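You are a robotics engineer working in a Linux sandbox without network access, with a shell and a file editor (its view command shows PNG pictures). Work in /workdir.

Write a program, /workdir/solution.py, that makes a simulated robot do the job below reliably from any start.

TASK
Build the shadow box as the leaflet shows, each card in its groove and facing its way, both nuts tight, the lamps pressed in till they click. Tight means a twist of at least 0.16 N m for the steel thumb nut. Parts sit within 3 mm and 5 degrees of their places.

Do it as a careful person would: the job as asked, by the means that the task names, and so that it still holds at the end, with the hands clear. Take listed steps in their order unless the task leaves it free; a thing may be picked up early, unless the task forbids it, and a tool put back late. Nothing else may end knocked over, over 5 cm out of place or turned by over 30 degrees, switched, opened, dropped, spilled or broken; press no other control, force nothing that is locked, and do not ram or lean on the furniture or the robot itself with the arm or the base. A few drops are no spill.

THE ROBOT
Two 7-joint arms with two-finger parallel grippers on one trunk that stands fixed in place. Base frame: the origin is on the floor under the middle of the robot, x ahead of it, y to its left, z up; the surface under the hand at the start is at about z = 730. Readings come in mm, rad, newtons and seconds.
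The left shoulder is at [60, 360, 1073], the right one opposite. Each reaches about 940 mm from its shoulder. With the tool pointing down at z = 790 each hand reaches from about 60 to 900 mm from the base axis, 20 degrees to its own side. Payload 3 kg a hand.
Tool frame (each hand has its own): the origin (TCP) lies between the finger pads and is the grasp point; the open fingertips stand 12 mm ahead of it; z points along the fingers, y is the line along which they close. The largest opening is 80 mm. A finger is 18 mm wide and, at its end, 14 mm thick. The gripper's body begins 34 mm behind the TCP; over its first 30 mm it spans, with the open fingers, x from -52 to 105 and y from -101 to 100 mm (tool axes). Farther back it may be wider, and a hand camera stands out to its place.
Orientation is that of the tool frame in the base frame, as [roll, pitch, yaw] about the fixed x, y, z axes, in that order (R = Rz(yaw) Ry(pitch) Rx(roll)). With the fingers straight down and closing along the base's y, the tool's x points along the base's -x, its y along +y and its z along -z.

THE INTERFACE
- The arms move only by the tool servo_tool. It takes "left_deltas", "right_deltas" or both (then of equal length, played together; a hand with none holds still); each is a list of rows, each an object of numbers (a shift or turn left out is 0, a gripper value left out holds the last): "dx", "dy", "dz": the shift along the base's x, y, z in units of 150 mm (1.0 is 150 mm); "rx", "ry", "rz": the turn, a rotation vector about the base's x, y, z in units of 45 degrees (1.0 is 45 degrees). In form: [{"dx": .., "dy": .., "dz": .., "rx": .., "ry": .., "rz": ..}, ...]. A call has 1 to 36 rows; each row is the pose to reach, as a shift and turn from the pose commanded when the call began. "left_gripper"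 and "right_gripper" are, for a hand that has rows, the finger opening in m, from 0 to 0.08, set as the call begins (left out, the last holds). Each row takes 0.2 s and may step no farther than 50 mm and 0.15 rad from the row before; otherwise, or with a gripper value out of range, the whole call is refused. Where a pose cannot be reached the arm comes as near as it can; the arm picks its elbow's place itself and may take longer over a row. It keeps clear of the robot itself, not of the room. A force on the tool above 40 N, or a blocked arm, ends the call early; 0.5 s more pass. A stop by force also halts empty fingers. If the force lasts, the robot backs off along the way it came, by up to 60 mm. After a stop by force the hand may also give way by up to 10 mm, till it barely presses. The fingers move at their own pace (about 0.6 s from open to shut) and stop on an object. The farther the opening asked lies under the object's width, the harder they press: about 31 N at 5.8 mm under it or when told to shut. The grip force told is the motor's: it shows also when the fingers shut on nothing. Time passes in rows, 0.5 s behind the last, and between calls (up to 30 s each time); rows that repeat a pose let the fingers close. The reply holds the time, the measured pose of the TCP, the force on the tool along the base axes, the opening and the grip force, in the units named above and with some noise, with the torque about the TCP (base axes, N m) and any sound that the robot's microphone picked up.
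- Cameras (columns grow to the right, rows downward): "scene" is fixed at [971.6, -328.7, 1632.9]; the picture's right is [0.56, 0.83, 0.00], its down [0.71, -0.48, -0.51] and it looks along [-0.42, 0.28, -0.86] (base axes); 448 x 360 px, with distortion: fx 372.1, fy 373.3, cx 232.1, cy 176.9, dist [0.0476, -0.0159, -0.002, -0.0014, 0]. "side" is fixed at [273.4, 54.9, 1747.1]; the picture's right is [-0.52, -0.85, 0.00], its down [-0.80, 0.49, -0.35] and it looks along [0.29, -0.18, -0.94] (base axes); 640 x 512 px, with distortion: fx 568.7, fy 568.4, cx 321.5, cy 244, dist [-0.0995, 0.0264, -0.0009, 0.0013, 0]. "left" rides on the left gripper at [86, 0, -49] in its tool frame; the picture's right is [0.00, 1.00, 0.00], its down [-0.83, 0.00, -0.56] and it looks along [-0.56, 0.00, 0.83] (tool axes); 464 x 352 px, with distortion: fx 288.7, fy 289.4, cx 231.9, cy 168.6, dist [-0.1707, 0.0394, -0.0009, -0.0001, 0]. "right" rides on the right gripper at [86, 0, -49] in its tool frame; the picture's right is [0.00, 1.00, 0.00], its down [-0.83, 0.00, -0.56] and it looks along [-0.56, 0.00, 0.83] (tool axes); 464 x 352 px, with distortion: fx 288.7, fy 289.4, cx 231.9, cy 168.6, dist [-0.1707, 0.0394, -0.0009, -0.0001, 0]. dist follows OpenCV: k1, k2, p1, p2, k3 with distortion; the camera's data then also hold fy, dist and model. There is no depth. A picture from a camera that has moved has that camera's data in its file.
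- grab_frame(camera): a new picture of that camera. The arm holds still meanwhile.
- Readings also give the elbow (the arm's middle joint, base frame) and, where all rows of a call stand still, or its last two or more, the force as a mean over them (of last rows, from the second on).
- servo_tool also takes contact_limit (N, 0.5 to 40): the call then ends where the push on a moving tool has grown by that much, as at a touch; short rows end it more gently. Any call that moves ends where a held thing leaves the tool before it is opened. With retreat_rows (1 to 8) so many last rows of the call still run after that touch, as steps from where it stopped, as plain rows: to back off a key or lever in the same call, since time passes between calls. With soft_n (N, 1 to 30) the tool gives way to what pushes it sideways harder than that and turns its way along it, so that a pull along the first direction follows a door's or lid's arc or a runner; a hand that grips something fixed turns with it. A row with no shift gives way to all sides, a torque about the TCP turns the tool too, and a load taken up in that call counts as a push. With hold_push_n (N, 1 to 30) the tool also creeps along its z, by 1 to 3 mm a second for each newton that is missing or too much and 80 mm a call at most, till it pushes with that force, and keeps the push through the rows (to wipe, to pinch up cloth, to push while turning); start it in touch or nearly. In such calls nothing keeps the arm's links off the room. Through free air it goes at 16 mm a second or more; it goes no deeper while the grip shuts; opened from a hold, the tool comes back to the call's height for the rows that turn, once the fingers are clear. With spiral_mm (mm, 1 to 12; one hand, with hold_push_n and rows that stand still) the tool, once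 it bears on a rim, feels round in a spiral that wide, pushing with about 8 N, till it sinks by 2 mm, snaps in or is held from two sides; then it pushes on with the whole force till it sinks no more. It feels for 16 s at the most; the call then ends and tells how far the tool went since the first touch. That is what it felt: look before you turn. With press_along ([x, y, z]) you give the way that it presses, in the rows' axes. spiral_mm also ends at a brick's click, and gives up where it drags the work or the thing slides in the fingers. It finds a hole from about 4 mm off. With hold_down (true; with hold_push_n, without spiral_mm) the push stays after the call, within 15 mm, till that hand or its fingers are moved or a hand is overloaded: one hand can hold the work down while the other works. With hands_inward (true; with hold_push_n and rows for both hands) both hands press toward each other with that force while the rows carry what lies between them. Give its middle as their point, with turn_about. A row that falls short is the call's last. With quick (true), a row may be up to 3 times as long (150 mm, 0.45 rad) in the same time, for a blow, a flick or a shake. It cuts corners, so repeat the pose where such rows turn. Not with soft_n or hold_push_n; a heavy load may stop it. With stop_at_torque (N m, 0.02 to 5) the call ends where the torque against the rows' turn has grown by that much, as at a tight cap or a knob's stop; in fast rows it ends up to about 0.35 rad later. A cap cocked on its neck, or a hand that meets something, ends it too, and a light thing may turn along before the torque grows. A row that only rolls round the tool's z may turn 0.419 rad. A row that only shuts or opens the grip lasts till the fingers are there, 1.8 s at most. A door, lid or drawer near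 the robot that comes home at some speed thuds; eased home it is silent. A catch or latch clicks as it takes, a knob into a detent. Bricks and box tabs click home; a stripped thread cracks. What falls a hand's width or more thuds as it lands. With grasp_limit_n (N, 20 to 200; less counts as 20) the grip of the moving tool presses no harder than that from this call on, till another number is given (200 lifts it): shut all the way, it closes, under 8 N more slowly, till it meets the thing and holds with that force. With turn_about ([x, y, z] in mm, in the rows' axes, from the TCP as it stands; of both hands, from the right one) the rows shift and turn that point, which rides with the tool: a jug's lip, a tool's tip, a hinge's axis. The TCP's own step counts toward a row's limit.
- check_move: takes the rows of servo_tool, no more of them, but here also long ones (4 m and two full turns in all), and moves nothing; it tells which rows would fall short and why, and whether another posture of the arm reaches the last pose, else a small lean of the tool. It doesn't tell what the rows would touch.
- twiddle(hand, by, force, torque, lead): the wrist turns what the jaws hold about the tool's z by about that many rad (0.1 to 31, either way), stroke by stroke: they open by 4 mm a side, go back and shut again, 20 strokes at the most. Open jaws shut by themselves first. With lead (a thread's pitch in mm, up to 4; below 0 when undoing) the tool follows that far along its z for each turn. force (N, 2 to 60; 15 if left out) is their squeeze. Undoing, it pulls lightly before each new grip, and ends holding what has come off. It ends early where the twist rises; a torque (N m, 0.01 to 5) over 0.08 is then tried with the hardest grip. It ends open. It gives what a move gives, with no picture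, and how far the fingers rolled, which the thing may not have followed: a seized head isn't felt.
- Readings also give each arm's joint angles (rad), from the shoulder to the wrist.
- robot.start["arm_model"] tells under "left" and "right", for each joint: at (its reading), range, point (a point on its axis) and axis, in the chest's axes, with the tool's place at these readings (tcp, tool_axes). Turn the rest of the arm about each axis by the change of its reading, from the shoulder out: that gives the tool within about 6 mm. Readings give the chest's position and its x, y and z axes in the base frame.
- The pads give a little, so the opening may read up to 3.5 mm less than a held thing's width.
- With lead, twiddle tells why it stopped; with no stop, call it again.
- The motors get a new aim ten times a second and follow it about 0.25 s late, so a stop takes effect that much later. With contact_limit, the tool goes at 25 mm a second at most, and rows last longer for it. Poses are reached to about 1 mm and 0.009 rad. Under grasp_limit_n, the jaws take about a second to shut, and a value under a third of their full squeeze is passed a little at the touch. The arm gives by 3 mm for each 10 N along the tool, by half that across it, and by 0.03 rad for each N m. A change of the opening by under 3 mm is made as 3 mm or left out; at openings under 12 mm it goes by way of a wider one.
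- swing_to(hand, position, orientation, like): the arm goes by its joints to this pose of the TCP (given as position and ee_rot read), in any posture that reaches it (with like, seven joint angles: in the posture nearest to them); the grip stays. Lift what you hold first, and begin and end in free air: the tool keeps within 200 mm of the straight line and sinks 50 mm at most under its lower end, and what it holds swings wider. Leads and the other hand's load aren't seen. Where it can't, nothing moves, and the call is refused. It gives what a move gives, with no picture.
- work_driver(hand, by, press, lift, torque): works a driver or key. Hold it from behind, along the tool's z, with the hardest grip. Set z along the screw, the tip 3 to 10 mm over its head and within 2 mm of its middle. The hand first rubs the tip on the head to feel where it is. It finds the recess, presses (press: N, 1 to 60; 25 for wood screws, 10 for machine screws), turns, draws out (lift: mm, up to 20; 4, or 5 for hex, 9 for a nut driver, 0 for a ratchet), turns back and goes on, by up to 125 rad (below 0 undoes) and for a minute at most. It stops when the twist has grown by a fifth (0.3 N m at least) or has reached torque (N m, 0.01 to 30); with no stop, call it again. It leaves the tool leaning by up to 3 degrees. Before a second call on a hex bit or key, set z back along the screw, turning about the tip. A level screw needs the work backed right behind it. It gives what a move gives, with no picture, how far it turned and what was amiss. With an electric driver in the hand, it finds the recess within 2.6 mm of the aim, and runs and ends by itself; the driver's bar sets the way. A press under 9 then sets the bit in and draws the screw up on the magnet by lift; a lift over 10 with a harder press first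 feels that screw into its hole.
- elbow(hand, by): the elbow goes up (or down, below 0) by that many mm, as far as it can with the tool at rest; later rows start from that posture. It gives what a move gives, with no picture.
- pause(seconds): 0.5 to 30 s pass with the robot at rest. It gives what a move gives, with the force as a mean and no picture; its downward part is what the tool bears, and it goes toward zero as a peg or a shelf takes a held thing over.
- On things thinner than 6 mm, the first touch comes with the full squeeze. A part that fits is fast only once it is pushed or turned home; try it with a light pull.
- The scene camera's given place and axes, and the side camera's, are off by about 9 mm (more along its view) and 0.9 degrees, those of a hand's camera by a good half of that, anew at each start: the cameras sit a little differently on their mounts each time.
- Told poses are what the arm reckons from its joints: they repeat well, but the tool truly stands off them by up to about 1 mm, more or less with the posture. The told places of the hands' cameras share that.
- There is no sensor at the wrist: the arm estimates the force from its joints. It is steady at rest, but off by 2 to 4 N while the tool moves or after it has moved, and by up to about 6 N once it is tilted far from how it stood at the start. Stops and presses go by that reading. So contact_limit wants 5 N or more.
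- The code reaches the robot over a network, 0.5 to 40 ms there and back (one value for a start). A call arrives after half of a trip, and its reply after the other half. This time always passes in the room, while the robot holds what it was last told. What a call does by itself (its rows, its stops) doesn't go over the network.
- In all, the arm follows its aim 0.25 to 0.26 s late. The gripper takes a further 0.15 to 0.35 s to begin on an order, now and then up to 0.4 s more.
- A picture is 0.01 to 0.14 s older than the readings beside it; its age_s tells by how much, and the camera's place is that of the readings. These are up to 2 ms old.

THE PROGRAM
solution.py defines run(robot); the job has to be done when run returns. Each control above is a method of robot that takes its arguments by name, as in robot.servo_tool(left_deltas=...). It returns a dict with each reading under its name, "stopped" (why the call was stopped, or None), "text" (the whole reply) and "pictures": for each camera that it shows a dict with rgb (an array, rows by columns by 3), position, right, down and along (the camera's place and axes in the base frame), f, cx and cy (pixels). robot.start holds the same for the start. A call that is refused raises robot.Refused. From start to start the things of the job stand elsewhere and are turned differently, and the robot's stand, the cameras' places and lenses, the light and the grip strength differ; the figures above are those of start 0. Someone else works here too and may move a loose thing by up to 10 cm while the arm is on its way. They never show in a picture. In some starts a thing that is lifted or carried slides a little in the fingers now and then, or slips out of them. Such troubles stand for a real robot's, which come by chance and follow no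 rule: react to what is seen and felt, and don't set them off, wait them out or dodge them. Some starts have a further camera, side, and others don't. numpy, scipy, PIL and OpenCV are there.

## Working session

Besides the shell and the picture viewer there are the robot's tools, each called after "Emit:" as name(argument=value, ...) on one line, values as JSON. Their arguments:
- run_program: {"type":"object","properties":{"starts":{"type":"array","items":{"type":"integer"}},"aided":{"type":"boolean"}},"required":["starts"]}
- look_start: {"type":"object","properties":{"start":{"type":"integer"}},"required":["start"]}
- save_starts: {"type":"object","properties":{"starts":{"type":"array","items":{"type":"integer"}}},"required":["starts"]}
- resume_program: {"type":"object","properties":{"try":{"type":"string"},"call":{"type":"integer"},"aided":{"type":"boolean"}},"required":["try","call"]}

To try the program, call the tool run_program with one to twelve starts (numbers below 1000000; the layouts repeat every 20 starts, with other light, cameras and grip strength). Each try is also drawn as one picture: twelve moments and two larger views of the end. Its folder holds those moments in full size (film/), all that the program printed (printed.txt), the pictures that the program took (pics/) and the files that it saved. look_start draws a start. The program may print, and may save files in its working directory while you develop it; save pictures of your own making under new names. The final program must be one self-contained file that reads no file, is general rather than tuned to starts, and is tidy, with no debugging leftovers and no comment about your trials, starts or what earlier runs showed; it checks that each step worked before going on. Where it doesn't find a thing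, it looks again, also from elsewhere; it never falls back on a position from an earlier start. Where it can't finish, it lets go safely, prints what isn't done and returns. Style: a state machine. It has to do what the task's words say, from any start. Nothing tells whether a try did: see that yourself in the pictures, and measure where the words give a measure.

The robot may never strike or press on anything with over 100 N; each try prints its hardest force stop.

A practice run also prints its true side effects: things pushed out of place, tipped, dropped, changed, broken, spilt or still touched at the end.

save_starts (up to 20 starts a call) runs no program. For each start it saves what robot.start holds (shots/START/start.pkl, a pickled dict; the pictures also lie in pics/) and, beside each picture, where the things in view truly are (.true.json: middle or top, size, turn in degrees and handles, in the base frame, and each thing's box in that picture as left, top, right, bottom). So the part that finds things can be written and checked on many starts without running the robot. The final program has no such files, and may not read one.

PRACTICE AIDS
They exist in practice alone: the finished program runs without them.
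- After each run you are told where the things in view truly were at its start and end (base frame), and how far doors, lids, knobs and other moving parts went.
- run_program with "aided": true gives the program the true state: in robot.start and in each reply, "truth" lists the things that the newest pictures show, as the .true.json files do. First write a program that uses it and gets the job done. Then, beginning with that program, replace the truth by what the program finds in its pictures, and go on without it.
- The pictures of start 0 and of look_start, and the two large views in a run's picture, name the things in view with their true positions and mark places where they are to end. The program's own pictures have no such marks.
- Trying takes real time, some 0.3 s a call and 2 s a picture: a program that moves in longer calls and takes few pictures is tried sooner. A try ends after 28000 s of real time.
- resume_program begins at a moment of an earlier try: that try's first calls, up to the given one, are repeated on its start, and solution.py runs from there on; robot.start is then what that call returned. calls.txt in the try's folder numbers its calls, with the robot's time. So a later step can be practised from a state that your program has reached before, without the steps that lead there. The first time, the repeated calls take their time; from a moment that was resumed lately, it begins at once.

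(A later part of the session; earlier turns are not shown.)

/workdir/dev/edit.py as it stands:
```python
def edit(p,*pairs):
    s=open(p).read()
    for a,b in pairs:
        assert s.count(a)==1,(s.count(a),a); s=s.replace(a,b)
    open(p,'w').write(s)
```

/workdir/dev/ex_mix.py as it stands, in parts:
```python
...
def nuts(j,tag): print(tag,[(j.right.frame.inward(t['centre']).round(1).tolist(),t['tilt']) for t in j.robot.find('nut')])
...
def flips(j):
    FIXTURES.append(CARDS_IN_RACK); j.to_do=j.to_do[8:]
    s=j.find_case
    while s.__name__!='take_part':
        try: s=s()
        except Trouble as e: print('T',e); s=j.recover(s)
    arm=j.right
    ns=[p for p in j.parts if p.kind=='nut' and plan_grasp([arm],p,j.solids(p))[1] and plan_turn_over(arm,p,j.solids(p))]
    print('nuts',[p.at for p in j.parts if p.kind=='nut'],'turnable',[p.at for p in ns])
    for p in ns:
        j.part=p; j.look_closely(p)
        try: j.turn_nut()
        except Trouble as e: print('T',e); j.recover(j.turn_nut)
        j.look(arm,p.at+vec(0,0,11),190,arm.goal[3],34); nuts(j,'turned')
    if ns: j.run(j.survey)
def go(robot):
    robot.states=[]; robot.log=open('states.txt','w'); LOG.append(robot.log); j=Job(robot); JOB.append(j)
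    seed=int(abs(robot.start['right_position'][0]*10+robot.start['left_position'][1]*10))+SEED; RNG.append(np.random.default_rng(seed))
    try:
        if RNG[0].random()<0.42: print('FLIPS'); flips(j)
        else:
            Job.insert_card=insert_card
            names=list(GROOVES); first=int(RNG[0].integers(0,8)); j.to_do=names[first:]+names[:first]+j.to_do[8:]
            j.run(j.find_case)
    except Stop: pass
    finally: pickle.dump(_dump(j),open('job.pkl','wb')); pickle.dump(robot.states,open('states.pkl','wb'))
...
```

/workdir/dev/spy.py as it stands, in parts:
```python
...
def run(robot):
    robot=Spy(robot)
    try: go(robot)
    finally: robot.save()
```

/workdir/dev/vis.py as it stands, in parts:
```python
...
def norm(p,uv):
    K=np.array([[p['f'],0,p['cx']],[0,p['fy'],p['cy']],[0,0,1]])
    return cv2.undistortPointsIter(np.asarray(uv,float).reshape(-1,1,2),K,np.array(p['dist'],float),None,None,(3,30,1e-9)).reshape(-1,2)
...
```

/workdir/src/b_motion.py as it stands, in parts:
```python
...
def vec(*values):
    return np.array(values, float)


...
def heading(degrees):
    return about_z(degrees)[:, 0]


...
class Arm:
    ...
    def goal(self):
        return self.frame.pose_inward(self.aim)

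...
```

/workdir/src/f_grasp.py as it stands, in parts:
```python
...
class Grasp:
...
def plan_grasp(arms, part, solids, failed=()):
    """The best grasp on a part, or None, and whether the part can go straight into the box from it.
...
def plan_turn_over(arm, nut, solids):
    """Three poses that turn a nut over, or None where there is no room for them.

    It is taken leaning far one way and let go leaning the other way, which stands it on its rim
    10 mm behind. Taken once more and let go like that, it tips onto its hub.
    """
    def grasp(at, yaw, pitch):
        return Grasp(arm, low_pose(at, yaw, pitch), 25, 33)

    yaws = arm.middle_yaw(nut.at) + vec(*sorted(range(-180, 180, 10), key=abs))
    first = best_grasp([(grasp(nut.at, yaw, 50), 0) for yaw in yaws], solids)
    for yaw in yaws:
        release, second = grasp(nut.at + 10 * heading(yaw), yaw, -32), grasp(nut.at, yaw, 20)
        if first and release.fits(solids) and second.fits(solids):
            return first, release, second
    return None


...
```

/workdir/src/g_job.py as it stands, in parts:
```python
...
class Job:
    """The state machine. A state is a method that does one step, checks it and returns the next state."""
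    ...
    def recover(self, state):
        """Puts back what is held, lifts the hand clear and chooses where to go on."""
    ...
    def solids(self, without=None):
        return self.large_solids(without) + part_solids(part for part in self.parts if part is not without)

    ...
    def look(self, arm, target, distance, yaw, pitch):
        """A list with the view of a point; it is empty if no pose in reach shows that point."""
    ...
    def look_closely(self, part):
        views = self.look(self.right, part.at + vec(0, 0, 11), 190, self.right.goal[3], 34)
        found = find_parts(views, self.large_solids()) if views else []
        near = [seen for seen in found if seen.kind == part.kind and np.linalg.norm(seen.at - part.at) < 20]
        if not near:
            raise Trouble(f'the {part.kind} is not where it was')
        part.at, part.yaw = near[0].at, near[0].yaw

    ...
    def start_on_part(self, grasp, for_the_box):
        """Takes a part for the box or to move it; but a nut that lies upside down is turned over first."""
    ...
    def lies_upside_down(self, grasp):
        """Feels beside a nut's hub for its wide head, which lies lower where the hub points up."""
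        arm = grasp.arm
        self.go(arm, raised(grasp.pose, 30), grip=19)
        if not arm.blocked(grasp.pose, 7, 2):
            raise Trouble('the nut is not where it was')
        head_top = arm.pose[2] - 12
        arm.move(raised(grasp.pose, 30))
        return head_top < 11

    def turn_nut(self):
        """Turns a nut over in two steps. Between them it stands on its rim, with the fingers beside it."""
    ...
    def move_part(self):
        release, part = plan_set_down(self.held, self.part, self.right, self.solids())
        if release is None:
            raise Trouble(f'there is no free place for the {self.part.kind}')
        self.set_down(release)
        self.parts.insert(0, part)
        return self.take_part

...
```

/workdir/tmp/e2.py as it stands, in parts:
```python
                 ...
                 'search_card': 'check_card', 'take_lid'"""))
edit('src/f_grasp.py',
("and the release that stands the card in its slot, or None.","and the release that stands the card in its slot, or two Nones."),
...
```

```bash
cd /workdir; for s in 103 112; do grep -n -A32 " turn_nut" runs/035_start$s/states.txt | cut -c1-170 | head -36; done; grep -A22 " turn_nut" runs/033_start103/states.txt | cut -c1-170 | head -50
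```

```text
87:92 t147 real265 turn_nut ['right nut']
88-   > take right [-170.3 -157.3   16.6  140.5   50.     0. ] w 25 o 33 room 4.0
89-      93 servo r t151.5 [366.2, -212.5, 784.3] w32.9 F[1.5, 1.3, 1.9]  
90-      94 servo r t153.3 [365.9, -212.1, 754.2] w32.9 F[3.0, 1.1, 2.0]  
91-      95 servo r t155.0 [365.9, -212.1, 754.2] w23.9 F[2.9, 1.2, 2.2]  
92-      96 servo r t156.2 [366.1, -212.3, 784.7] w23.9 F[2.7, 1.9, -0.1]  
93-      97 servo r t157.5 [365.7, -213.0, 923.1] w23.9 F[3.5, -0.1, -0.1]  
94-      98 servo r t162.1 [368.6, -205.8, 775.2] w23.9 F[-0.6, 1.4, 0.9]  
95-      99 elbow r t163.4 [367.4, -205.5, 774.4] w23.9 F[2.7, 1.6, -0.2]  
96-      100 servo r t165.3 [368.0, -205.3, 755.2] w23.9 F[0.1, -0.9, 4.0]  
97-      101 servo r t166.8 [368.0, -205.3, 755.2] w33.1 F[0.5, -0.1, 1.9]  
98-      102 servo r t169.6 [367.9, -212.7, 754.3] w33.1 F[1.1, -0.2, 2.5]  
99-      103 servo r t171.3 [367.9, -212.8, 754.3] w0.0 F[1.1, -0.2, 2.9]  
100-      104 servo r t173.9 [368.0, -205.6, 759.8] w0.0 F[0.5, 1.4, 2.1]  
101-      105 servo r t174.8 [368.2, -205.4, 755.1] w0.0 F[0.6, 0.0, 1.1]  
102:   > TROUBLE turn_nut the fingers stand 0.0 mm apart on a thing of 25 mm
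103-      106 servo r t176.6 [368.2, -205.3, 755.1] w33.1 F[0.5, 0.2, 1.1]  
104-      107 servo r t177.9 [368.2, -205.6, 923.1] w33.1 F[0.1, -1.4, 1.5]  
105-      108 servo r t182.1 [382.0, -172.7, 850.4] w79.6 F[0.4, -1.7, 1.4]  
106-109 t182 real337 survey ['right nut']
107-      110 servo r t185.3 [659.2, -12.2, 979.2] w79.6 F[-1.1, -0.2, -0.3]  
108-      112 servo r t187.3 [606.5, -213.2, 978.7] w79.6 F[1.7, 2.5, 2.4]  
109-      114 servo r t190.7 [469.6, -265.6, 979.5] w79.6 F[1.7, -1.1, 1.8]  
110-      116 servo r t193.5 [449.8, -56.7, 979.0] w79.6 F[1.2, 0.5, 0.7]  
111-      118 servo r t196.1 [559.8, 74.4, 979.5] w79.6 F[0.5, -1.7, 2.1]  
112-   > parts 5 [('nut', -167.8, -120.7, 0, 0.9), ('nut', -159.1, -44.8, 0, 0.85), ('lamp', -63.5, -292.0, 100, 0.79), ('lamp', -61.0, -240.5, -18, 0.75)]
113-119 t196 real362 take_part ['right nut']
114-      120 servo r t199.8 [411.7, -176.3, 900.6] w79.6 F[1.0, -1.3, -0.1]  
115-   > parts 1 [('nut', -167.1, -120.8, 0, 0.99), ('nut', -158.4, -44.4, 0, 0.97)]
116-      122 servo r t204.7 [369.5, -176.3, 782.7] w19.2 F[1.3, 1.7, 1.7]  
117-      123 servo r t207.6 [369.5, -176.2, 763.6] w19.2 F[0.7, 0.3, 3.1]  stopped in row 12 (right hand): the force on the tool changed by as much as was asked; the com
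118-      124 servo r t208.7 [369.5, -176.2, 763.6] w19.2 F[0.3, 0.7, 3.3]  stopped in row 3 (right hand): the force on the tool changed by as much as was asked; the comm
119-      125 servo r t209.4 [369.1, -176.5, 781.7] w19.2 F[2.0, 0.4, 2.6]  
120-   > take right [-167.1 -120.8   14.    80.     0.     0. ] w 25 o 37 room 21.9
121-      126 servo r t210.6 [369.6, -176.0, 781.8] w37.2 F[1.8, 0.1, 1.8]  
122-      127 servo r t212.3 [369.5, -176.3, 751.7] w37.2 F[0.9, -1.4, 2.2]  
86:91 t148 real312 turn_nut ['right nut']
87-   > take right [ -43.6 -221.8   16.6   12.3   50.     0. ] w 25 o 33 room 4.0
88-      92 servo r t151.9 [494.7, -224.8, 784.6] w33.3 F[-0.7, 3.0, 1.4]  
89-      93 servo r t153.6 [494.1, -225.4, 755.4] w33.3 F[-0.8, 2.4, 2.5]  
90-      94 servo r t155.1 [494.1, -225.4, 755.3] w22.6 F[-0.8, 2.4, 2.3]  
91-      95 servo r t156.2 [494.5, -225.3, 784.7] w22.6 F[-1.3, 3.3, 0.4]  
92-      96 servo r t157.7 [493.9, -225.6, 923.6] w22.6 F[-0.9, 2.2, 0.4]  
93-      97 servo r t162.2 [496.1, -218.6, 775.1] w22.6 F[0.7, 0.0, -0.3]  
94-      98 servo r t164.1 [496.4, -218.6, 755.2] w22.6 F[-0.4, -0.1, 0.8]  
95-      99 servo r t165.8 [496.4, -218.6, 755.3] w32.5 F[-0.3, -0.1, 1.2]  
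96-      100 servo r t168.6 [492.9, -225.0, 754.9] w32.5 F[0.5, 1.0, 0.3]  
97-      101 servo r t170.3 [492.9, -225.1, 754.9] w0.0 F[0.4, 1.0, 0.3]  
98-      102 servo r t172.6 [496.4, -218.6, 760.7] w0.0 F[0.2, 0.7, -1.4]  
99-      103 servo r t173.5 [496.3, -218.3, 755.3] w0.0 F[-0.2, 0.5, -0.1]  
100:   > TROUBLE turn_nut the fingers stand 0.0 mm apart on a thing of 25 mm
101-      104 servo r t175.2 [496.3, -218.3, 755.3] w33.1 F[-0.2, 0.5, 0.0]  
102-      105 servo r t176.5 [495.7, -219.0, 923.1] w33.1 F[0.2, 1.1, -1.4]  
103-      106 servo r t180.3 [505.9, -200.6, 856.2] w80.0 F[-1.1, 1.2, 0.3]  
104-107 t180 real383 survey ['right nut']
105-      108 servo r t182.8 [646.0, 35.6, 979.7] w80.0 F[-0.1, -2.0, -1.5]  
106-      110 servo r t185.5 [607.6, -159.9, 979.9] w80.0 F[0.5, -0.7, 0.2]  
107-      111 servo r t187.0 [609.1, -163.1, 979.4] w80.0 F[0.0, -0.5, -0.1]  
108-      113 servo r t190.3 [471.5, -212.8, 979.6] w80.0 F[0.1, 1.6, -0.1]  
109-      115 servo r t192.3 [451.9, -2.4, 979.8] w80.0 F[-1.8, 1.5, 0.8]  
110-      117 servo r t194.1 [560.7, 111.1, 980.1] w80.0 F[-0.4, 0.8, -0.1]  
111-   > parts 5 [('nut', -109.7, -138.2, 0, 0.92), ('lamp', -155.0, -91.5, 140, 0.78), ('lamp', -159.5, -26.8, -170, 0.76)]
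112-      119 servo r t200.5 [611.4, 27.0, 979.7] w80.0 F[0.6, 1.1, -0.9]  
113-      120 servo r t201.8 [621.4, 10.9, 980.7] w80.0 F[1.6, -0.3, -2.0]  
114-      122 servo r t203.8 [568.1, -189.3, 980.3] w80.0 F[1.3, 0.5, -0.6]  
115-      124 servo r t207.4 [443.2, -172.5, 980.0] w80.0 F[0.6, 1.7, 0.6]  
116-      126 servo r t209.5 [423.4, 37.3, 979.9] w80.0 F[0.3, -0.2, -0.8]  
117-      128 servo r t211.4 [523.3, 136.7, 983.8] w80.0 F[0.2, 0.3, -1.0]  
118-   > parts 10 [('nut', -109.7, -138.2, 0, 0.92), ('lamp', -155.0, -92.2, 140, 0.78), ('lamp', -159.5, -26.8, -170, 0.76)]
119-      130 servo r t215.1 [639.6, -11.4, 983.1] w80.0 F[-0.1, 1.7, -0.2]  
120-      132 servo r t216.8 [649.4, -189.1, 980.1] w80.0 F[0.4, 2.1, 0.5]  
121-      134 servo r t220.2 [443.5, -253.6, 979.7] w80.0 F[0.1, 0.8, 0.2]  
75 t120 real189 turn_nut ['blue card']
   > take right [-169.9 -156.4   16.6  100.4   50.     0. ] w 25 o 33 room 4.0
      76 servo r t124.2 [366.7, -212.4, 784.4] w32.7 F[1.7, -0.2, 2.0]  
      77 servo r t125.9 [367.1, -212.0, 754.2] w32.7 F[2.2, 1.9, 2.2]  
      78 servo r t127.7 [367.1, -212.0, 754.3] w23.9 F[2.1, 1.8, 2.0]  
      79 servo r t130.8 [369.7, -226.0, 764.9] w23.9 F[-1.1, 1.1, -1.4]  
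      80 servo r t132.4 [369.6, -226.2, 754.3] w23.9 F[0.7, 1.1, 0.6]  
      81 servo r t134.1 [369.6, -226.2, 754.3] w32.9 F[0.5, 1.1, 1.3]  
      82 servo r t137.6 [366.8, -212.0, 754.7] w32.9 F[2.1, -0.5, 0.8]  
      83 servo r t139.4 [366.8, -212.0, 754.2] w22.4 F[2.1, -0.5, 0.0]  
      84 servo r t142.5 [368.7, -217.7, 764.6] w22.4 F[1.1, -0.2, -0.4]  
      85 servo r t144.4 [368.0, -218.6, 755.2] w22.4 F[1.0, 0.7, 3.3]  stopped in row 5 (right hand): the force on the tool changed by as much as was asked; the commanded
      86 servo r t145.1 [368.1, -217.0, 754.9] w22.4 F[1.7, 1.7, 2.2]  
      87 servo r t146.9 [368.2, -217.2, 754.9] w33.4 F[1.7, 1.2, 1.3]  
      88 servo r t149.0 [368.3, -217.0, 923.1] w33.4 F[1.0, 0.3, 1.5]  
      89 servo r t153.3 [345.9, -176.9, 850.6] w80.0 F[2.9, -0.4, 2.0]  
   > parts 1 [('nut', -169.6, -159.7, 0, 1.0)]
      91 servo r t159.4 [367.1, -215.1, 781.7] w19.4 F[0.5, -1.9, 0.5]  
      92 servo r t163.0 [367.3, -215.1, 752.1] w19.4 F[1.1, 1.0, 1.7]  
      93 servo r t163.9 [367.2, -215.4, 782.0] w19.4 F[2.5, 0.5, 0.6]  
93 t164 real271 turn_nut ['blue card']
   > take right [-170.  -157.4   16.6  100.3   50.     0. ] w 25 o 33 room 4.0
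      94 servo r t168.8 [367.1, -213.3, 783.9] w33.4 F[2.5, -1.1, 0.6]  
      95 elbow r t170.0 [367.2, -212.8, 784.3] w33.4 F[0.5, -0.4, 1.4]  
      96 servo r t171.8 [367.1, -213.3, 754.4] w33.4 F[0.5, 0.0, 1.8]  
      97 servo r t173.5 [367.0, -213.3, 754.4] w0.0 F[0.4, 0.0, 1.7]  
      98 servo r t175.4 [367.0, -213.3, 754.4] w33.1 F[0.5, 0.2, 1.8]  
      99 servo r t176.8 [366.6, -212.5, 923.0] w33.1 F[0.5, 0.0, 0.3]  
      100 servo r t179.6 [345.6, -178.7, 850.2] w79.6 F[0.5, -0.5, 0.3]  
101 t180 real297 take_card ['green card']
   > take right [ 73. 215.  92.  90.   0.   0.] w 2 o 20 room -20.0
      102 servo r t183.3 [609.7, 160.1, 860.0] w20.1 F[0.9, -1.0, 2.3]  
      103 elbow r t184.5 [610.0, 159.4, 859.3] w20.1 F[0.2, -0.2, 0.3]  
      104 servo r t186.2 [610.0, 159.8, 829.8] w20.1 F[-0.1, 0.3, 1.2]  
      105 servo r t187.9 [610.1, 159.9, 829.8] w2.1 F[0.7, -0.1, 2.2]  
      106 servo r t189.1 [610.5, 159.5, 859.9] w2.1 F[2.5, 1.2, 0.4]  
      107 servo r t190.2 [610.0, 159.3, 973.0] w2.1 F[1.2, 1.2, 1.7]  
      108 servo r t191.9 [575.7, 79.5, 973.3] w2.1 F[0.8, 0.3, 0.9]  
      109 servo r t194.2 [537.0, -6.9, 973.5] w14.1 F[0.9, 0.2, -0.3]  
      110 servo r t195.2 [537.0, -6.7, 1027.6] w14.1 F[1.3, 0.4, 0.6]  
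      111 servo r t198.1 [467.2, -46.4, 1092.0] w80.0 F[0.8, 0.5, 2.1]  
      113 servo r t199.9 [607.5, -46.5, 1092.3] w80.0 F[1.6, -1.0, 0.8]  
      115 servo r t203.5 [545.0, -54.9, 1091.7] w80.0 F[2.3, 0.1, 0.0]  
```

```bash
cd /workdir; ls runs/033_start103; f=$(ls runs/033_start103/*.py 2>/dev/null | head -1); grep -n -A22 "def plan_turn_over" $f; grep -n -A22 "def turn_nut" $f; cat runs/033_start103/printed.txt | cut -c1-200; grep -n -B2 -A30 "^class Part" src/d2_parts.py
```

```text
calls.txt
film
film.png
job.pkl
pics
printed.txt
shots.pkl
solution.py
states.txt
1018:def plan_turn_over(arm, nut, solids):
1019-    """A grasp and two releases that tip a nut from its head onto its rim and on onto its hub; None without room."""
1020-    middle = arm.middle_yaw(nut.at)
1021-    for turn in sorted(range(-180, 180, 15), key=abs):
1022-        grasp = Grasp(arm, low_pose(nut.at, middle + turn, 50), 25, 33)
1023-        tipped, releases = low_pose(nut.at, grasp.pose[3], -32), []
1024-        for height in (4.5, 12.5):
1025-            head = (nut.at + vec(0, 0, height) - grasp.pose[:3]) @ attitude(grasp.pose)
1026-            releases.append(grasp.at(make_pose(vec(*(nut.at - attitude(tipped) @ head)[:2], tipped[2]), *tipped[3:])))
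1027-        if all(way.fits(solids) for way in (grasp, *releases)):
1028-            return grasp, releases
1029-    return None
1030-
1031-
1032-def card_grasp(arm, card):
1033-    """The grasp on a card's top bar. The hand keeps this yaw, so the card goes in facing as it stood in the rack."""
1034-    pose = vec(card.x, card.y, CARD_GRIP, 90 if arm.side == 'right' else -90, 0, 0)
1035-    return Grasp(arm, pose, width=2, opening=20, level=CARD_LEVEL, overlap=20)
1036-
1037-
1038-def lid_grasp(arm, lid, side):
1039-    return Grasp(arm, lid.pose_outward(vec(-5, 0, LOW_GRIP, side, 0, 0)), 16, 36)
1040-
1570:    def turn_nut(self):
1571-        """Turns a nut over in two quarter turns. Between them it stands on its rim, with the fingers beside it."""
1572-        arm = self.right
1573-        grasp, releases = plan_turn_over(arm, self.part, self.solids(self.part))
1574-        self.grip(grasp)
1575-        for release in releases:
1576-            if not self.held:
1577-                arm.move(raised(arm.goal, 2), raised(grasp.pose, 2), grasp.pose)
1578-                self.held = grasp
1579-                arm.set_grip(0)
1580-            arm.move(raised(grasp.pose, 10), raised(release.pose, 10))
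1581-            arm.blocked(release.pose, 7, 2)
1582-            self.check_hold()
1583-            arm.set_grip(grasp.opening)
1584-            self.held = None
1585-        self.lift_clear()
1586-        return self.survey
1587-
1588-    def move_part(self):
1589-        release, part = plan_set_down(self.held, self.part, self.right, self.solids())
1590-        if release is None:
1591-            raise Trouble(f'there is no free place for the {self.part.kind}')
1592-        self.set_down(release)
start [([-167.7, -157.4, 7.1], 0, 142.0)]
  feel True True 13.7
turn0 seen [-169.6 -159.7] [([-169.7, -159.4, 7.1], 180, -104.0)]
  feel True False 2.2
NUT Trouble('the fingers stand 0.0 mm apart on a thing of 25 mm')
after [([-163.7, -220.4, 7.1], 180, -110.0)]
DROP green card right 0.62 slot 73.0 groove -21.0 [([4.0, 247.0, 83.0], {'size': [136.0, 2.0, 100.0], 'yaw': 113.0, 'tilt': 124, 'foot_top_z': [739.0, 904.0]}), ([-19.0, -512.0, 6.0], {'size': [189.0,
HEARD 138 240.6 thud
DROP red card right 0.28 slot -143.0 groove -35.0 [([-119.0, 210.0, 66.0], {'size': [136.0, 2.0, 100.0], 'yaw': -87.0, 'tilt': 25, 'foot_top_z': [738.0, 869.0]})]
3-# ---------------------------------------------------------------- finding the loose parts
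4-
5:class Part:
6-    """A nut, or a lamp on its side: 'at' is the middle of the nut or of the lamp's head, 'yaw' the stem's way."""
7-
8-    def __init__(self, kind, at, yaw=0.0, score=0.0):
9-        self.kind, self.at, self.yaw, self.score = kind, vec(*at[:2], 0), yaw, score
10-
11-    def solids(self):
12-        if self.kind == 'nut':
13-            return [solid(*self.at[:2], 0, 0, 13, radius=12.5)]
14-        stem = self.at + 17.5 * heading(self.yaw)
15-        return [solid(*self.at[:2], 10, 11, 22, self.yaw), solid(*stem[:2], 7.5, 0, 16, self.yaw, 5)]
16-
17-
18-def part_solids(parts):
19-    return [block for part in parts for block in part.solids()]
20-
21-
22-def circle(count):
23-    angles = np.linspace(0, 2 * np.pi, count, endpoint=False)
24-    return np.c_[np.cos(angles), np.sin(angles), 0 * angles]
25-
26-
27-def shifts(reach, step):
28-    ticks = np.arange(-reach, reach + step / 2, step)
29-    return plane(ticks, ticks, 0).reshape(-1, 3)
30-
31-
32-def contrast(view, image, points, normals, moves, width, cap):
33-    """For each move of an outline and each of its points, by how much the image is higher outside than inside."""
34-    outside, inside = (view.project(points + side * width * normals + moves[:, None]) for side in (1, -1))
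35-    free = View.pick(view.free, outside) * View.pick(view.free, inside)
```

```bash
cd /workdir; cat > tmp/e3.py <<'EOF'
import sys; sys.path.insert(0,'dev')
from edit import edit
edit('src/f_grasp.py',
("grasp(nut.at + 10 * heading(yaw), yaw, -32)","grasp(nut.at - 10 * heading(yaw), yaw, -32)"),
("""which stands it on its rim
    10 mm behind. Taken once more and let go like that, it tips onto its hub.""","""which stands it on its rim
    10 mm ahead of the fingers. Taken once more and let go like that, it tips onto its hub."""))
edit('dev/ex_mix.py',
("""    ns=[p for p in j.parts if p.kind=='nut' and plan_grasp([arm],p,j.solids(p))[1] and plan_turn_over(arm,p,j.solids(p))]
    print('nuts',[p.at for p in j.parts if p.kind=='nut'],'turnable',[p.at for p in ns])
    for p in ns:
        j.part=p; j.look_closely(p)
        try: j.turn_nut()
        except Trouble as e: print('T',e); j.recover(j.turn_nut)
        j.look(arm,p.at+vec(0,0,11),190,arm.goal[3],34); nuts(j,'turned')
    if ns: j.run(j.survey)
""","""    ns=[p for p in j.parts if p.kind=='nut' and plan_grasp([arm],p,j.solids(p))[0]]
    ns.sort(key=lambda p: not plan_turn_over(arm,p,j.solids(p)))
    p=j.part=ns[0]; j.look_closely(p)
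    if not plan_turn_over(arm,p,j.solids(p)):
        j.start_on_part(plan_grasp([arm],p,j.solids(p))[0],False); j.move_part(); p=j.part=j.parts[0]; j.look_closely(p); print('moved',p.at)
    try: j.turn_nut()
    except Trouble as e: print('T',e); j.recover(j.turn_nut)
    j.look(arm,p.at+vec(0,0,11),190,arm.goal[3],34); nuts(j,'turned')
    sv=Job.take_part
    def take_part(j):
        j.parts.sort(key=lambda q: np.linalg.norm(q.at-p.at)); return sv(j)
    Job.take_part=take_part
    def tighten_nut(j): nuts(j,'STARTED'); raise Stop
    Job.tighten_nut=tighten_nut
    j.run(j.survey)
"""),("RNG[0].random()<0.42","1"))
EOF
python3 tmp/e3.py; ./mk.sh dev/spy.py dev/watch.py dev/ex_mix.py; python3 -c "import solution"
```

```text
2019 solution.py
```

Emit:
run_program(starts=[103,107,108,112,114,119], aided=true)

```text
start 103: the program ran to its end; ended at 278 s after 168 calls; force stops 1, the hardest at 40 N; side effects: none; picture: runs/036_start103/film.png
truly, at the start (base frame, mm): clear pane middle [575.0, 160.0, 789.0], turned -90.0 degrees; white scene card middle [467.0, 160.0, 789.0], turned -90.0 degrees; red scene card middle [395.0, 160.0, 789.0], turned -90.0 degrees; green scene card middle [611.0, 160.0, 789.0], turned -90.0 degrees; teal scene card middle [503.0, 160.0, 789.0], turned -90.0 degrees; grey scene card middle [431.0, 160.0, 789.0], turned -90.0 degrees; gold scene card middle [539.0, 160.0, 789.0], turned -90.0 degrees; blue scene card middle [647.0, 160.0, 789.0], turned -90.0 degrees; shadow box lid middle [598.0, -270.0, 751.0], turned -90.0 degrees; steel thumb nut middle [369.0, -213.0, 745.0], turned 142.0 degrees; push-in lamp middle [485.0, -299.0, 750.0], turned -15.0 degrees; steel thumb nut middle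 [379.0, -99.0, 745.0], turned -11.0 degrees; push-in lamp middle [471.0, -336.0, 750.0], turned 100.0 degrees; shadow box case middle [538.0, -55.0, 803.0], turned -90.0 degrees; orange peg stamp middle [704.0, -412.0, 758.0], turned -90.0 degrees
truly, at the end (base frame, mm): clear pane middle [575.0, 160.0, 789.0], turned -90.0 degrees; white scene card middle [467.0, 160.0, 789.0], turned -90.0 degrees; red scene card middle [395.0, 160.0, 789.0], turned -90.0 degrees; green scene card middle [611.0, 160.0, 789.0], turned -90.0 degrees; teal scene card middle [503.0, 160.0, 789.0], turned -90.0 degrees; grey scene card middle [431.0, 160.0, 789.0], turned -90.0 degrees; gold scene card middle [539.0, 160.0, 789.0], turned -90.0 degrees; blue scene card middle [647.0, 160.0, 789.0], turned -90.0 degrees; shadow box lid middle [538.0, -56.0, 862.0], turned -90.0 degrees; steel thumb nut middle [537.0, -132.0, 868.0], turned 137.0 degrees; push-in lamp middle [486.0, -297.0, 750.0], turned 71.0 degrees; steel thumb nut middle [379.0, -99.0, 745.0], turned -11.0 degrees; push-in lamp middle [469.0, -336.0, 750.0], turned -171.0 degrees; shadow box case middle [538.0, -55.0, 803.0], turned -90.0 degrees; shadow box project board middle [627.0, -55.0, 749.0], turned -90.0 degrees; shadow box leaflet middle [806.0, -55.0, 872.0], turned -90.0 degrees
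FLIPS
turned [([-168.0, -173.8, 6.3], 180), ([-158.0, -42.8, 6.3], 0)]
  feel True 9.9
upside down? True at [-168.8 -175.4    0. ] [([-168.0, -173.8, 6.3], 180), ([-158.0, -42.8, 6.3], 0)]
  feel True 12.8
upside down? False at [-166.2 -192.4    0. ] [([-166.0, -190.8, 6.3], 0), ([-158.0, -42.8, 6.3], 0)]
STARTED [([0.0, -75.8, 129.3], 0), ([-158.0, -42.8, 6.3], 0)]

start 107: the program ran to its end; ended at 438 s after 250 calls; force stops 0; side effects: none; picture: runs/036_start107/film.png
truly, at the start (base frame, mm): clear pane middle [575.0, 210.0, 789.0], turned -90.0 degrees; white scene card middle [467.0, 210.0, 789.0], turned -90.0 degrees; red scene card middle [395.0, 210.0, 789.0], turned -90.0 degrees; green scene card middle [611.0, 210.0, 789.0], turned -90.0 degrees; teal scene card middle [503.0, 210.0, 789.0], turned -90.0 degrees; grey scene card middle [431.0, 210.0, 789.0], turned -90.0 degrees; gold scene card middle [539.0, 210.0, 789.0], turned -90.0 degrees; blue scene card middle [647.0, 210.0, 789.0], turned -90.0 degrees; shadow box lid middle [598.0, -220.0, 751.0], turned -90.0 degrees; steel thumb nut middle [420.0, 25.0, 745.0], turned 174.0 degrees; push-in lamp middle [425.0, -193.0, 750.0], turned -106.0 degrees; steel thumb nut middle [387.0, -257.0, 745.0], turned 58.0 degrees; push-in lamp middle [384.0, -207.0, 750.0], turned -113.0 degrees; shadow box case middle [538.0, -5.0, 803.0], turned -90.0 degrees; shadow box project board middle [627.0, -5.0, 749.0], turned -90.0 degrees; shadow box leaflet middle [806.0, -5.0, 872.0], turned -90.0 degrees
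truly, at the end (base frame, mm): clear pane middle [575.0, 210.0, 789.0], turned -90.0 degrees; white scene card middle [467.0, 210.0, 789.0], turned -90.0 degrees; red scene card middle [395.0, 210.0, 789.0], turned -90.0 degrees; green scene card middle [611.0, 210.0, 789.0], turned -90.0 degrees; teal scene card middle [503.0, 210.0, 789.0], turned -90.0 degrees; grey scene card middle [431.0, 210.0, 789.0], turned -90.0 degrees; gold scene card middle [539.0, 210.0, 789.0], turned -90.0 degrees; blue scene card middle [647.0, 210.0, 789.0], turned -90.0 degrees; shadow box lid middle [538.0, -5.0, 862.0], turned -91.0 degrees; steel thumb nut middle [541.0, -113.0, 745.0], turned -27.0 degrees; push-in lamp middle [427.0, -194.0, 750.0], turned -15.0 degrees; steel thumb nut middle [536.0, -82.0, 868.0], turned 36.0 degrees; push-in lamp middle [382.0, -206.0, 750.0], turned 158.0 degrees; shadow box case middle [538.0, -5.0, 803.0], turned -91.0 degrees; shadow box project board middle [627.0, -5.0, 749.0], turned -90.0 degrees; shadow box leaflet middle [806.0, -5.0, 872.0], turned -90.0 degrees
FLIPS
T the fingers stand 0.0 mm apart on a thing of 16 mm
moved [  59.2 -212.2    0. ]
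turned [([48.3, -225.6, 5.9], 180), ([-149.7, -254.1, 5.9], 0)]
  feel True 10.4
upside down? True at [  47.5 -223.7    0. ] [([48.3, -225.6, 5.9], 180), ([-149.7, -254.1, 5.9], 0)]
  feel True 13.7
upside down? False at [  35.6 -231.7    0. ] [([36.3, -233.6, 5.9], 0), ([-149.7, -254.1, 5.9], 0)]
HEARD 213 366.1 thud
start_nut: the right arm stopped: stopped in row 7 (right hand): the held thing left the tool; the commanded pose is now the measured one
  feel True 13.6
upside down? False at [-150.  -252.4    0. ] [([4.0, -109.7, 5.9], 0), ([-149.7, -254.1, 5.9], 0)]
STARTED [([4.0, -109.7, 5.9], 0), ([-1.1, -78.7, 128.9], 0)]

start 108: the program ran to its end; ended at 300 s after 172 calls; force stops 0; side effects: none; picture: runs/036_start108/film.png
truly, at the start (base frame, mm): clear pane middle [475.0, 310.0, 789.0], turned -90.0 degrees; white scene card middle [367.0, 310.0, 789.0], turned -90.0 degrees; red scene card middle [295.0, 310.0, 789.0], turned -90.0 degrees; green scene card middle [511.0, 310.0, 789.0], turned -90.0 degrees; teal scene card middle [403.0, 310.0, 789.0], turned -90.0 degrees; grey scene card middle [331.0, 310.0, 789.0], turned -90.0 degrees; gold scene card middle [439.0, 310.0, 789.0], turned -90.0 degrees; blue scene card middle [547.0, 310.0, 789.0], turned -90.0 degrees; shadow box lid middle [498.0, -120.0, 751.0], turned -90.0 degrees; steel thumb nut middle [331.0, -9.0, 745.0], turned 174.0 degrees; push-in lamp middle [394.0, -37.0, 750.0], turned -59.0 degrees; steel thumb nut middle [280.0, 99.0, 745.0], turned -169.0 degrees; push-in lamp middle [300.0, -166.0, 750.0], turned 102.0 degrees; shadow box leaflet middle [706.0, 95.0, 872.0], turned -90.0 degrees; shadow box case middle [438.0, 95.0, 803.0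], turned -90.0 degrees; shadow box project board middle [527.0, 95.0, 749.0], turned -90.0 degrees
truly, at the end (base frame, mm): clear pane middle [475.0, 310.0, 789.0], turned -90.0 degrees; white scene card middle [367.0, 310.0, 789.0], turned -90.0 degrees; red scene card middle [295.0, 310.0, 789.0], turned -90.0 degrees; green scene card middle [511.0, 310.0, 789.0], turned -90.0 degrees; teal scene card middle [403.0, 310.0, 789.0], turned -90.0 degrees; grey scene card middle [331.0, 310.0, 789.0], turned -90.0 degrees; gold scene card middle [439.0, 310.0, 789.0], turned -90.0 degrees; blue scene card middle [547.0, 310.0, 789.0], turned -90.0 degrees; shadow box lid middle [439.0, 95.0, 862.0], turned -90.0 degrees; steel thumb nut middle [331.0, -9.0, 745.0], turned 174.0 degrees; push-in lamp middle [396.0, -36.0, 750.0], turned 29.0 degrees; steel thumb nut middle [437.0, 18.0, 868.0], turned -40.0 degrees; push-in lamp middle [302.0, -166.0, 750.0], turned 13.0 degrees; shadow box case middle [438.0, 95.0, 803.0], turned -90.0 degrees; shadow box project board middle [527.0, 95.0, 749.0], turned -90.0 degrees; shadow box leaflet middle [706.0, 95.0, 872.0], turned -90.0 degrees
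FLIPS
moved [  59.1 -215.3    0. ]
turned [([-106.1, -102.3, 5.7], 0), ([68.9, -227.2, 5.7], 180)]
  feel True 10.2
upside down? True at [  67.9 -228.7    0. ] [([-106.1, -102.3, 5.7], 0), ([68.9, -227.2, 5.7], 180)]
  feel True 13.2
upside down? False at [  79.5 -239.7    0. ] [([-106.1, -102.3, 5.7], 0), ([79.9, -238.2, 5.7], 0)]
STARTED [([-106.1, -102.3, 5.7], 0), ([-0.2, -75.2, 128.7], 0)]

start 112: the program ran to its end; ended at 286 s after 170 calls; force stops 0; side effects: none; picture: runs/036_start112/film.png
truly, at the start (base frame, mm): clear pane middle [575.0, 210.0, 789.0], turned -90.0 degrees; white scene card middle [467.0, 210.0, 789.0], turned -90.0 degrees; red scene card middle [395.0, 210.0, 789.0], turned -90.0 degrees; green scene card middle [611.0, 210.0, 789.0], turned -90.0 degrees; teal scene card middle [503.0, 210.0, 789.0], turned -90.0 degrees; grey scene card middle [431.0, 210.0, 789.0], turned -90.0 degrees; gold scene card middle [539.0, 210.0, 789.0], turned -90.0 degrees; blue scene card middle [647.0, 210.0, 789.0], turned -90.0 degrees; shadow box lid middle [598.0, -220.0, 751.0], turned -90.0 degrees; steel thumb nut middle [492.0, -226.0, 745.0], turned -96.0 degrees; push-in lamp middle [374.0, -91.0, 750.0], turned 138.0 degrees; steel thumb nut middle [428.0, -143.0, 745.0], turned 111.0 degrees; push-in lamp middle [369.0, -35.0, 750.0], turned -170.0 degrees; shadow box case middle [538.0, -5.0, 803.0], turned -90.0 degrees; orange peg stamp middle [704.0, -362.0, 758.0], turned -90.0 degrees; shadow box project board middle [627.0, -5.0, 749.0], turned -90.0 degrees
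truly, at the end (base frame, mm): clear pane middle [575.0, 210.0, 789.0], turned -90.0 degrees; white scene card middle [467.0, 210.0, 789.0], turned -90.0 degrees; red scene card middle [395.0, 210.0, 789.0], turned -90.0 degrees; green scene card middle [611.0, 210.0, 789.0], turned -90.0 degrees; teal scene card middle [503.0, 210.0, 789.0], turned -90.0 degrees; grey scene card middle [431.0, 210.0, 789.0], turned -90.0 degrees; gold scene card middle [539.0, 210.0, 789.0], turned -90.0 degrees; blue scene card middle [647.0, 210.0, 789.0], turned -90.0 degrees; shadow box lid middle [539.0, -6.0, 862.0], turned -90.0 degrees; steel thumb nut middle [538.0, -82.0, 868.0], turned 142.0 degrees; push-in lamp middle [376.0, -89.0, 750.0], turned 50.0 degrees; steel thumb nut middle [428.0, -143.0, 745.0], turned 111.0 degrees; push-in lamp middle [369.0, -33.0, 750.0], turned 100.0 degrees; shadow box case middle [539.0, -5.0, 803.0], turned -90.0 degrees; shadow box project board middle [627.0, -5.0, 749.0], turned -90.0 degrees; shadow box leaflet middle [806.0, -5.0, 872.0], turned -90.0 degrees
FLIPS
turned [([-56.6, -234.0, 6.3], 180), ([-110.9, -139.1, 6.3], 0)]
  feel True 10.5
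upside down? True at [ -55.5 -233.4    0. ] [([-56.6, -234.0, 6.3], 180), ([-110.9, -139.1, 6.3], 0)]
  feel True 13.6
upside down? False at [ -41.5 -243.1    0. ] [([-42.6, -243.9, 6.3], 0), ([-110.9, -139.1, 6.3], 0)]
STARTED [([-1.0, -77.8, 129.3], 0), ([-110.9, -139.1, 6.3], 0)]

start 114: the program ran to its end; ended at 370 s after 211 calls; force stops 0; side effects: none; picture: runs/036_start114/film.png
truly, at the start (base frame, mm): clear pane middle [525.0, 160.0, 789.0], turned -90.0 degrees; white scene card middle [417.0, 160.0, 789.0], turned -90.0 degrees; red scene card middle [345.0, 160.0, 789.0], turned -90.0 degrees; green scene card middle [561.0, 160.0, 789.0], turned -90.0 degrees; teal scene card middle [453.0, 160.0, 789.0], turned -90.0 degrees; grey scene card middle [381.0, 160.0, 789.0], turned -90.0 degrees; gold scene card middle [489.0, 160.0, 789.0], turned -90.0 degrees; blue scene card middle [597.0, 160.0, 789.0], turned -90.0 degrees; shadow box lid middle [545.0, -298.0, 751.0], turned 91.0 degrees; steel thumb nut middle [429.0, -190.0, 745.0], turned 1.0 degrees; push-in lamp middle [386.0, -111.0, 750.0], turned 61.0 degrees; steel thumb nut middle [319.0, -90.0, 745.0], turned 160.0 degrees; push-in lamp middle [443.0, -349.0, 750.0], turned 97.0 degrees; orange peg stamp middle [654.0, -412.0, 758.0], turned -90.0 degrees; shadow box leaflet middle [756.0, -55.0, 872.0], turned -90.0 degrees; shadow box case middle [488.0, -55.0, 803.0], turned -90.0 degrees
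truly, at the end (base frame, mm): clear pane middle [525.0, 160.0, 789.0], turned -90.0 degrees; white scene card middle [417.0, 160.0, 789.0], turned -90.0 degrees; red scene card middle [345.0, 160.0, 789.0], turned -90.0 degrees; green scene card middle [561.0, 160.0, 789.0], turned -90.0 degrees; teal scene card middle [453.0, 160.0, 789.0], turned -90.0 degrees; grey scene card middle [381.0, 160.0, 789.0], turned -90.0 degrees; gold scene card middle [489.0, 160.0, 789.0], turned -90.0 degrees; blue scene card middle [597.0, 160.0, 789.0], turned -90.0 degrees; shadow box lid middle [488.0, -55.0, 862.0], turned -90.0 degrees; steel thumb nut middle [429.0, -190.0, 745.0], turned 1.0 degrees; push-in lamp middle [385.0, -110.0, 750.0], turned 144.0 degrees; steel thumb nut middle [487.0, -131.0, 868.0], turned -129.0 degrees; push-in lamp middle [441.0, -349.0, 750.0], turned -179.0 degrees; shadow box case middle [488.0, -55.0, 803.0], turned -90.0 degrees; shadow box project board middle [577.0, -55.0, 749.0], turned -90.0 degrees; shadow box leaflet middle [756.0, -55.0, 872.0], turned -90.0 degrees
FLIPS
T the fingers met something on their way down
moved [  62.2 -218.1    0. ]
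turned [([-60.1, -134.4, 6.0], 0), ([74.0, -231.3, 6.0], 180)]
  feel True 10.3
upside down? True at [  75.7 -232.2    0. ] [([-60.1, -134.4, 6.0], 0), ([74.0, -231.3, 6.0], 180)]
  feel True 13.4
upside down? False at [  90.2 -242.7    0. ] [([-60.1, -134.4, 6.0], 0), ([89.0, -242.2, 6.0], 0)]
STARTED [([-60.1, -134.4, 6.0], 0), ([-2.2, -75.3, 129.0], 0)]

start 119: the program ran to its end; ended at 315 s after 180 calls; force stops 0; side effects: none; picture: runs/036_start119/film.png
truly, at the start (base frame, mm): clear pane middle [625.0, 210.0, 789.0], turned -90.0 degrees; white scene card middle [517.0, 210.0, 789.0], turned -90.0 degrees; red scene card middle [445.0, 210.0, 789.0], turned -90.0 degrees; green scene card middle [661.0, 210.0, 789.0], turned -90.0 degrees; teal scene card middle [553.0, 210.0, 789.0], turned -90.0 degrees; grey scene card middle [481.0, 210.0, 789.0], turned -90.0 degrees; gold scene card middle [589.0, 210.0, 789.0], turned -90.0 degrees; blue scene card middle [697.0, 210.0, 789.0], turned -90.0 degrees; shadow box lid middle [648.0, -220.0, 751.0], turned -90.0 degrees; steel thumb nut middle [417.0, 23.0, 745.0], turned 139.0 degrees; push-in lamp middle [447.0, -170.0, 750.0], turned -118.0 degrees; steel thumb nut middle [446.0, -290.0, 745.0], turned 123.0 degrees; push-in lamp middle [464.0, -56.0, 750.0], turned 65.0 degrees; shadow box case middle [588.0, -5.0, 803.0], turned -90.0 degrees; shadow box project board middle [677.0, -5.0, 749.0], turned -90.0 degrees; shadow box leaflet middle [856.0, -5.0, 872.0], turned -90.0 degrees
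truly, at the end (base frame, mm): clear pane middle [625.0, 210.0, 789.0], turned -90.0 degrees; white scene card middle [517.0, 210.0, 789.0], turned -90.0 degrees; red scene card middle [445.0, 210.0, 789.0], turned -90.0 degrees; green scene card middle [661.0, 210.0, 789.0], turned -90.0 degrees; teal scene card middle [553.0, 210.0, 789.0], turned -90.0 degrees; grey scene card middle [481.0, 210.0, 789.0], turned -90.0 degrees; gold scene card middle [589.0, 210.0, 789.0], turned -90.0 degrees; blue scene card middle [697.0, 210.0, 789.0], turned -90.0 degrees; shadow box lid middle [589.0, -5.0, 862.0], turned -90.0 degrees; steel thumb nut middle [588.0, -81.0, 868.0], turned -60.0 degrees; push-in lamp middle [445.0, -169.0, 750.0], turned 153.0 degrees; steel thumb nut middle [446.0, -290.0, 745.0], turned 123.0 degrees; push-in lamp middle [463.0, -55.0, 750.0], turned 154.0 degrees; shadow box case middle [588.0, -4.0, 803.0], turned -90.0 degrees; shadow box project board middle [677.0, -5.0, 749.0], turned -90.0 degrees; shadow box leaflet middle [856.0, -5.0, 872.0], turned -90.0 degrees
FLIPS
moved [  60.5 -214.8    0. ]
turned [([49.7, -227.1, 5.9], 180), ([-142.4, -286.8, 5.9], 0)]
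  feel True 9.9
upside down? True at [  49.9 -225.4    0. ] [([49.7, -227.1, 5.9], 180), ([-142.4, -286.8, 5.9], 0)]
  feel True 12.9
upside down? False at [  37.  -233.9    0. ] [([36.7, -236.0, 5.9], 0), ([-142.4, -286.8, 5.9], 0)]
STARTED [([-0.1, -78.0, 128.9], 0), ([-142.4, -286.8, 5.9], 0)]
```

```bash
cd /workdir; sed -i 's/return head_top < 11$/return head_top < 11.6/' src/g_job.py; grep -n -B8 -A5 -E "40 N|above|overload" runs/036_start103/states.txt | cut -c1-220 | head -50; grep -n -B10 -A8 TROUBLE runs/036_start114/states.txt | cut -c1-200;  grep -n -B8 -A3 "TROUBLE start_nut" runs/036_start107/states.txt | cut -c1-200
```

```text
112-      120 servo r t191.6 [559.7, 72.2, 980.4] w79.8 F[-0.9, -1.2, 1.0]  
113-      121 servo r t193.1 [559.5, 75.3, 980.0] w79.8 F[0.8, 0.2, 1.0]  
114-   > parts 5 [('nut', -169.5, -175.5, 0, 0.89), ('nut', -159.2, -43.9, 0, 0.86), ('lamp', -67.8, -291.5, 100, 0.79), ('lamp', -61.2, -239.2, -18, 0.75)]
115-122 t193 real263 take_part ['right nut']
116-      123 servo r t197.1 [407.6, -216.1, 850.3] w79.8 F[0.4, -0.8, 1.1]  
117-   > parts 1 [('nut', -168.8, -175.4, 0, 1.0), ('lamp', -66.5, -292.0, 100, 0.53)]
118-      125 servo r t201.6 [367.3, -230.3, 782.9] w19.4 F[1.7, 0.1, 2.0]  
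119-      126 servo r t202.3 [368.8, -231.6, 782.3] w19.4 F[1.9, 0.8, 2.4]  
120:      127 servo r t205.3 [369.4, -231.2, 760.7] w19.4 F[0.9, -0.6, 0.0]  stopped in row 13 (right hand): the force on the tool passed its limit at 40 N (the readings are from after the stop); the commanded pose is no
121-      128 servo r t206.4 [369.3, -231.2, 760.6] w19.4 F[0.2, -0.4, 0.5]  stopped in row 3 (right hand): the force on the tool changed by as much as was asked; the commanded pose now lies on the row's line, as far alo
122-      129 servo r t207.2 [367.9, -232.0, 782.3] w19.4 F[1.1, 0.3, 0.3]  
123-129 t207 real286 turn_nut ['right nut']
124-   > take right [-169.5 -173.2   16.6  107.6   50.     0. ] w 25 o 33 room 4.0
125-      130 servo r t211.8 [367.0, -229.5, 784.4] w33.2 F[0.5, -0.9, 1.8]  
58-      66 servo r t100.9 [402.2, -56.7, 980.8] w80.0 F[1.1, 0.4, -0.1]  
59-      68 servo r t103.3 [511.8, 73.5, 980.6] w80.0 F[1.6, 0.1, 0.6]  
60-   > parts 5 [('nut', -169.4, -35.6, 0, 0.83), ('lamp', -108.0, -65.5, 54, 0.76), ('nut', -58.7, -135.6, 0, 0.7), ('lamp', -44.5, -304.5, 92, 0.69)]
61-69 t103 real124 take_lid ['lid']
62-      70 servo r t108.0 [576.8, -268.1, 885.9] w80.0 F[0.2, -0.4, 0.5]  
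63-   > take right [  62.9 -243.3   20.   -89.4    0.     0. ] w 16 o 36 room 29.7
64-      72 servo r t113.3 [553.7, -297.4, 924.1] w35.7 F[-1.2, 0.8, 0.1]  
65-      73 servo r t114.8 [552.2, -299.6, 789.5] w35.7 F[-0.2, -0.7, 0.3]  
66-      74 servo r t116.4 [552.5, -299.7, 775.3] w35.7 F[-0.1, 0.3, 0.0]  stopped in row 5 (right hand): the force on the tool changed by as much as was asked; the commanded pose now lies on the row'
67-      75 servo r t117.3 [552.8, -299.3, 775.4] w35.7 F[-2.3, -0.4, 5.6]  stopped in row 2 (right hand): the force on the tool changed by as much as was asked; the commanded pose now lies on the row
68:   > TROUBLE take_lid the fingers met something on their way down
69-      76 servo r t118.6 [551.4, -299.7, 923.9] w35.7 F[0.0, -0.7, -0.6]  
70-76 t119 real149 check_lid ['lid']
71-      77 servo r t124.4 [486.2, -66.2, 923.9] w0.0 F[0.0, -0.8, -0.3]  
72-      78 servo r t125.5 [483.0, -55.8, 908.2] w0.0 F[-0.6, 0.6, 1.2]  
73-      79 servo r t129.0 [483.4, -55.8, 878.9] w0.0 F[-0.1, -0.1, 0.7]  
74-   > top (-5, 0) 135.0 None
75-      80 servo r t129.7 [483.5, -56.0, 923.3] w0.0 F[-0.1, -0.5, -0.5]  
76-80 t130 real160 measure_case ['lid']
202-   > take right [  35.6 -231.7   14.    60.     0.     0. ] w 25 o 37 room 34.5
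203-      208 servo r t358.4 [573.2, -234.3, 783.3] w36.6 F[-0.1, 0.2, -1.3]  
204-      209 servo r t360.2 [572.9, -234.1, 753.0] w36.6 F[0.1, -2.5, -0.4]  
205-      210 servo r t362.0 [572.9, -234.2, 752.9] w24.1 F[0.1, -2.4, -0.4]  
206-      211 servo r t363.1 [573.0, -233.9, 783.6] w24.1 F[-0.1, -0.6, -2.5]  
207-      212 servo r t364.4 [572.3, -233.8, 924.4] w24.1 F[0.8, -0.4, -1.7]  
208-212 t364 real505 start_nut ['right nut']
209-      213 servo r t366.1 [535.3, -78.1, 924.4] w0.0 F[-0.3, -1.0, -1.2] thud stopped in row 7 (right hand): the held thing left the tool; the commanded pose is now the measured one
210:   > TROUBLE start_nut the right arm stopped: stopped in row 7 (right hand): the held thing left the tool; the commanded pose is now the measured one
211-      214 servo r t367.8 [535.2, -78.1, 924.5] w37.0 F[-0.9, -1.3, -0.3]  
212-214 t368 real509 check_stud ['right nut']
213-      215 servo r t369.7 [534.8, -80.2, 903.1] w0.0 F[-0.4, 0.0, -1.3]  
```

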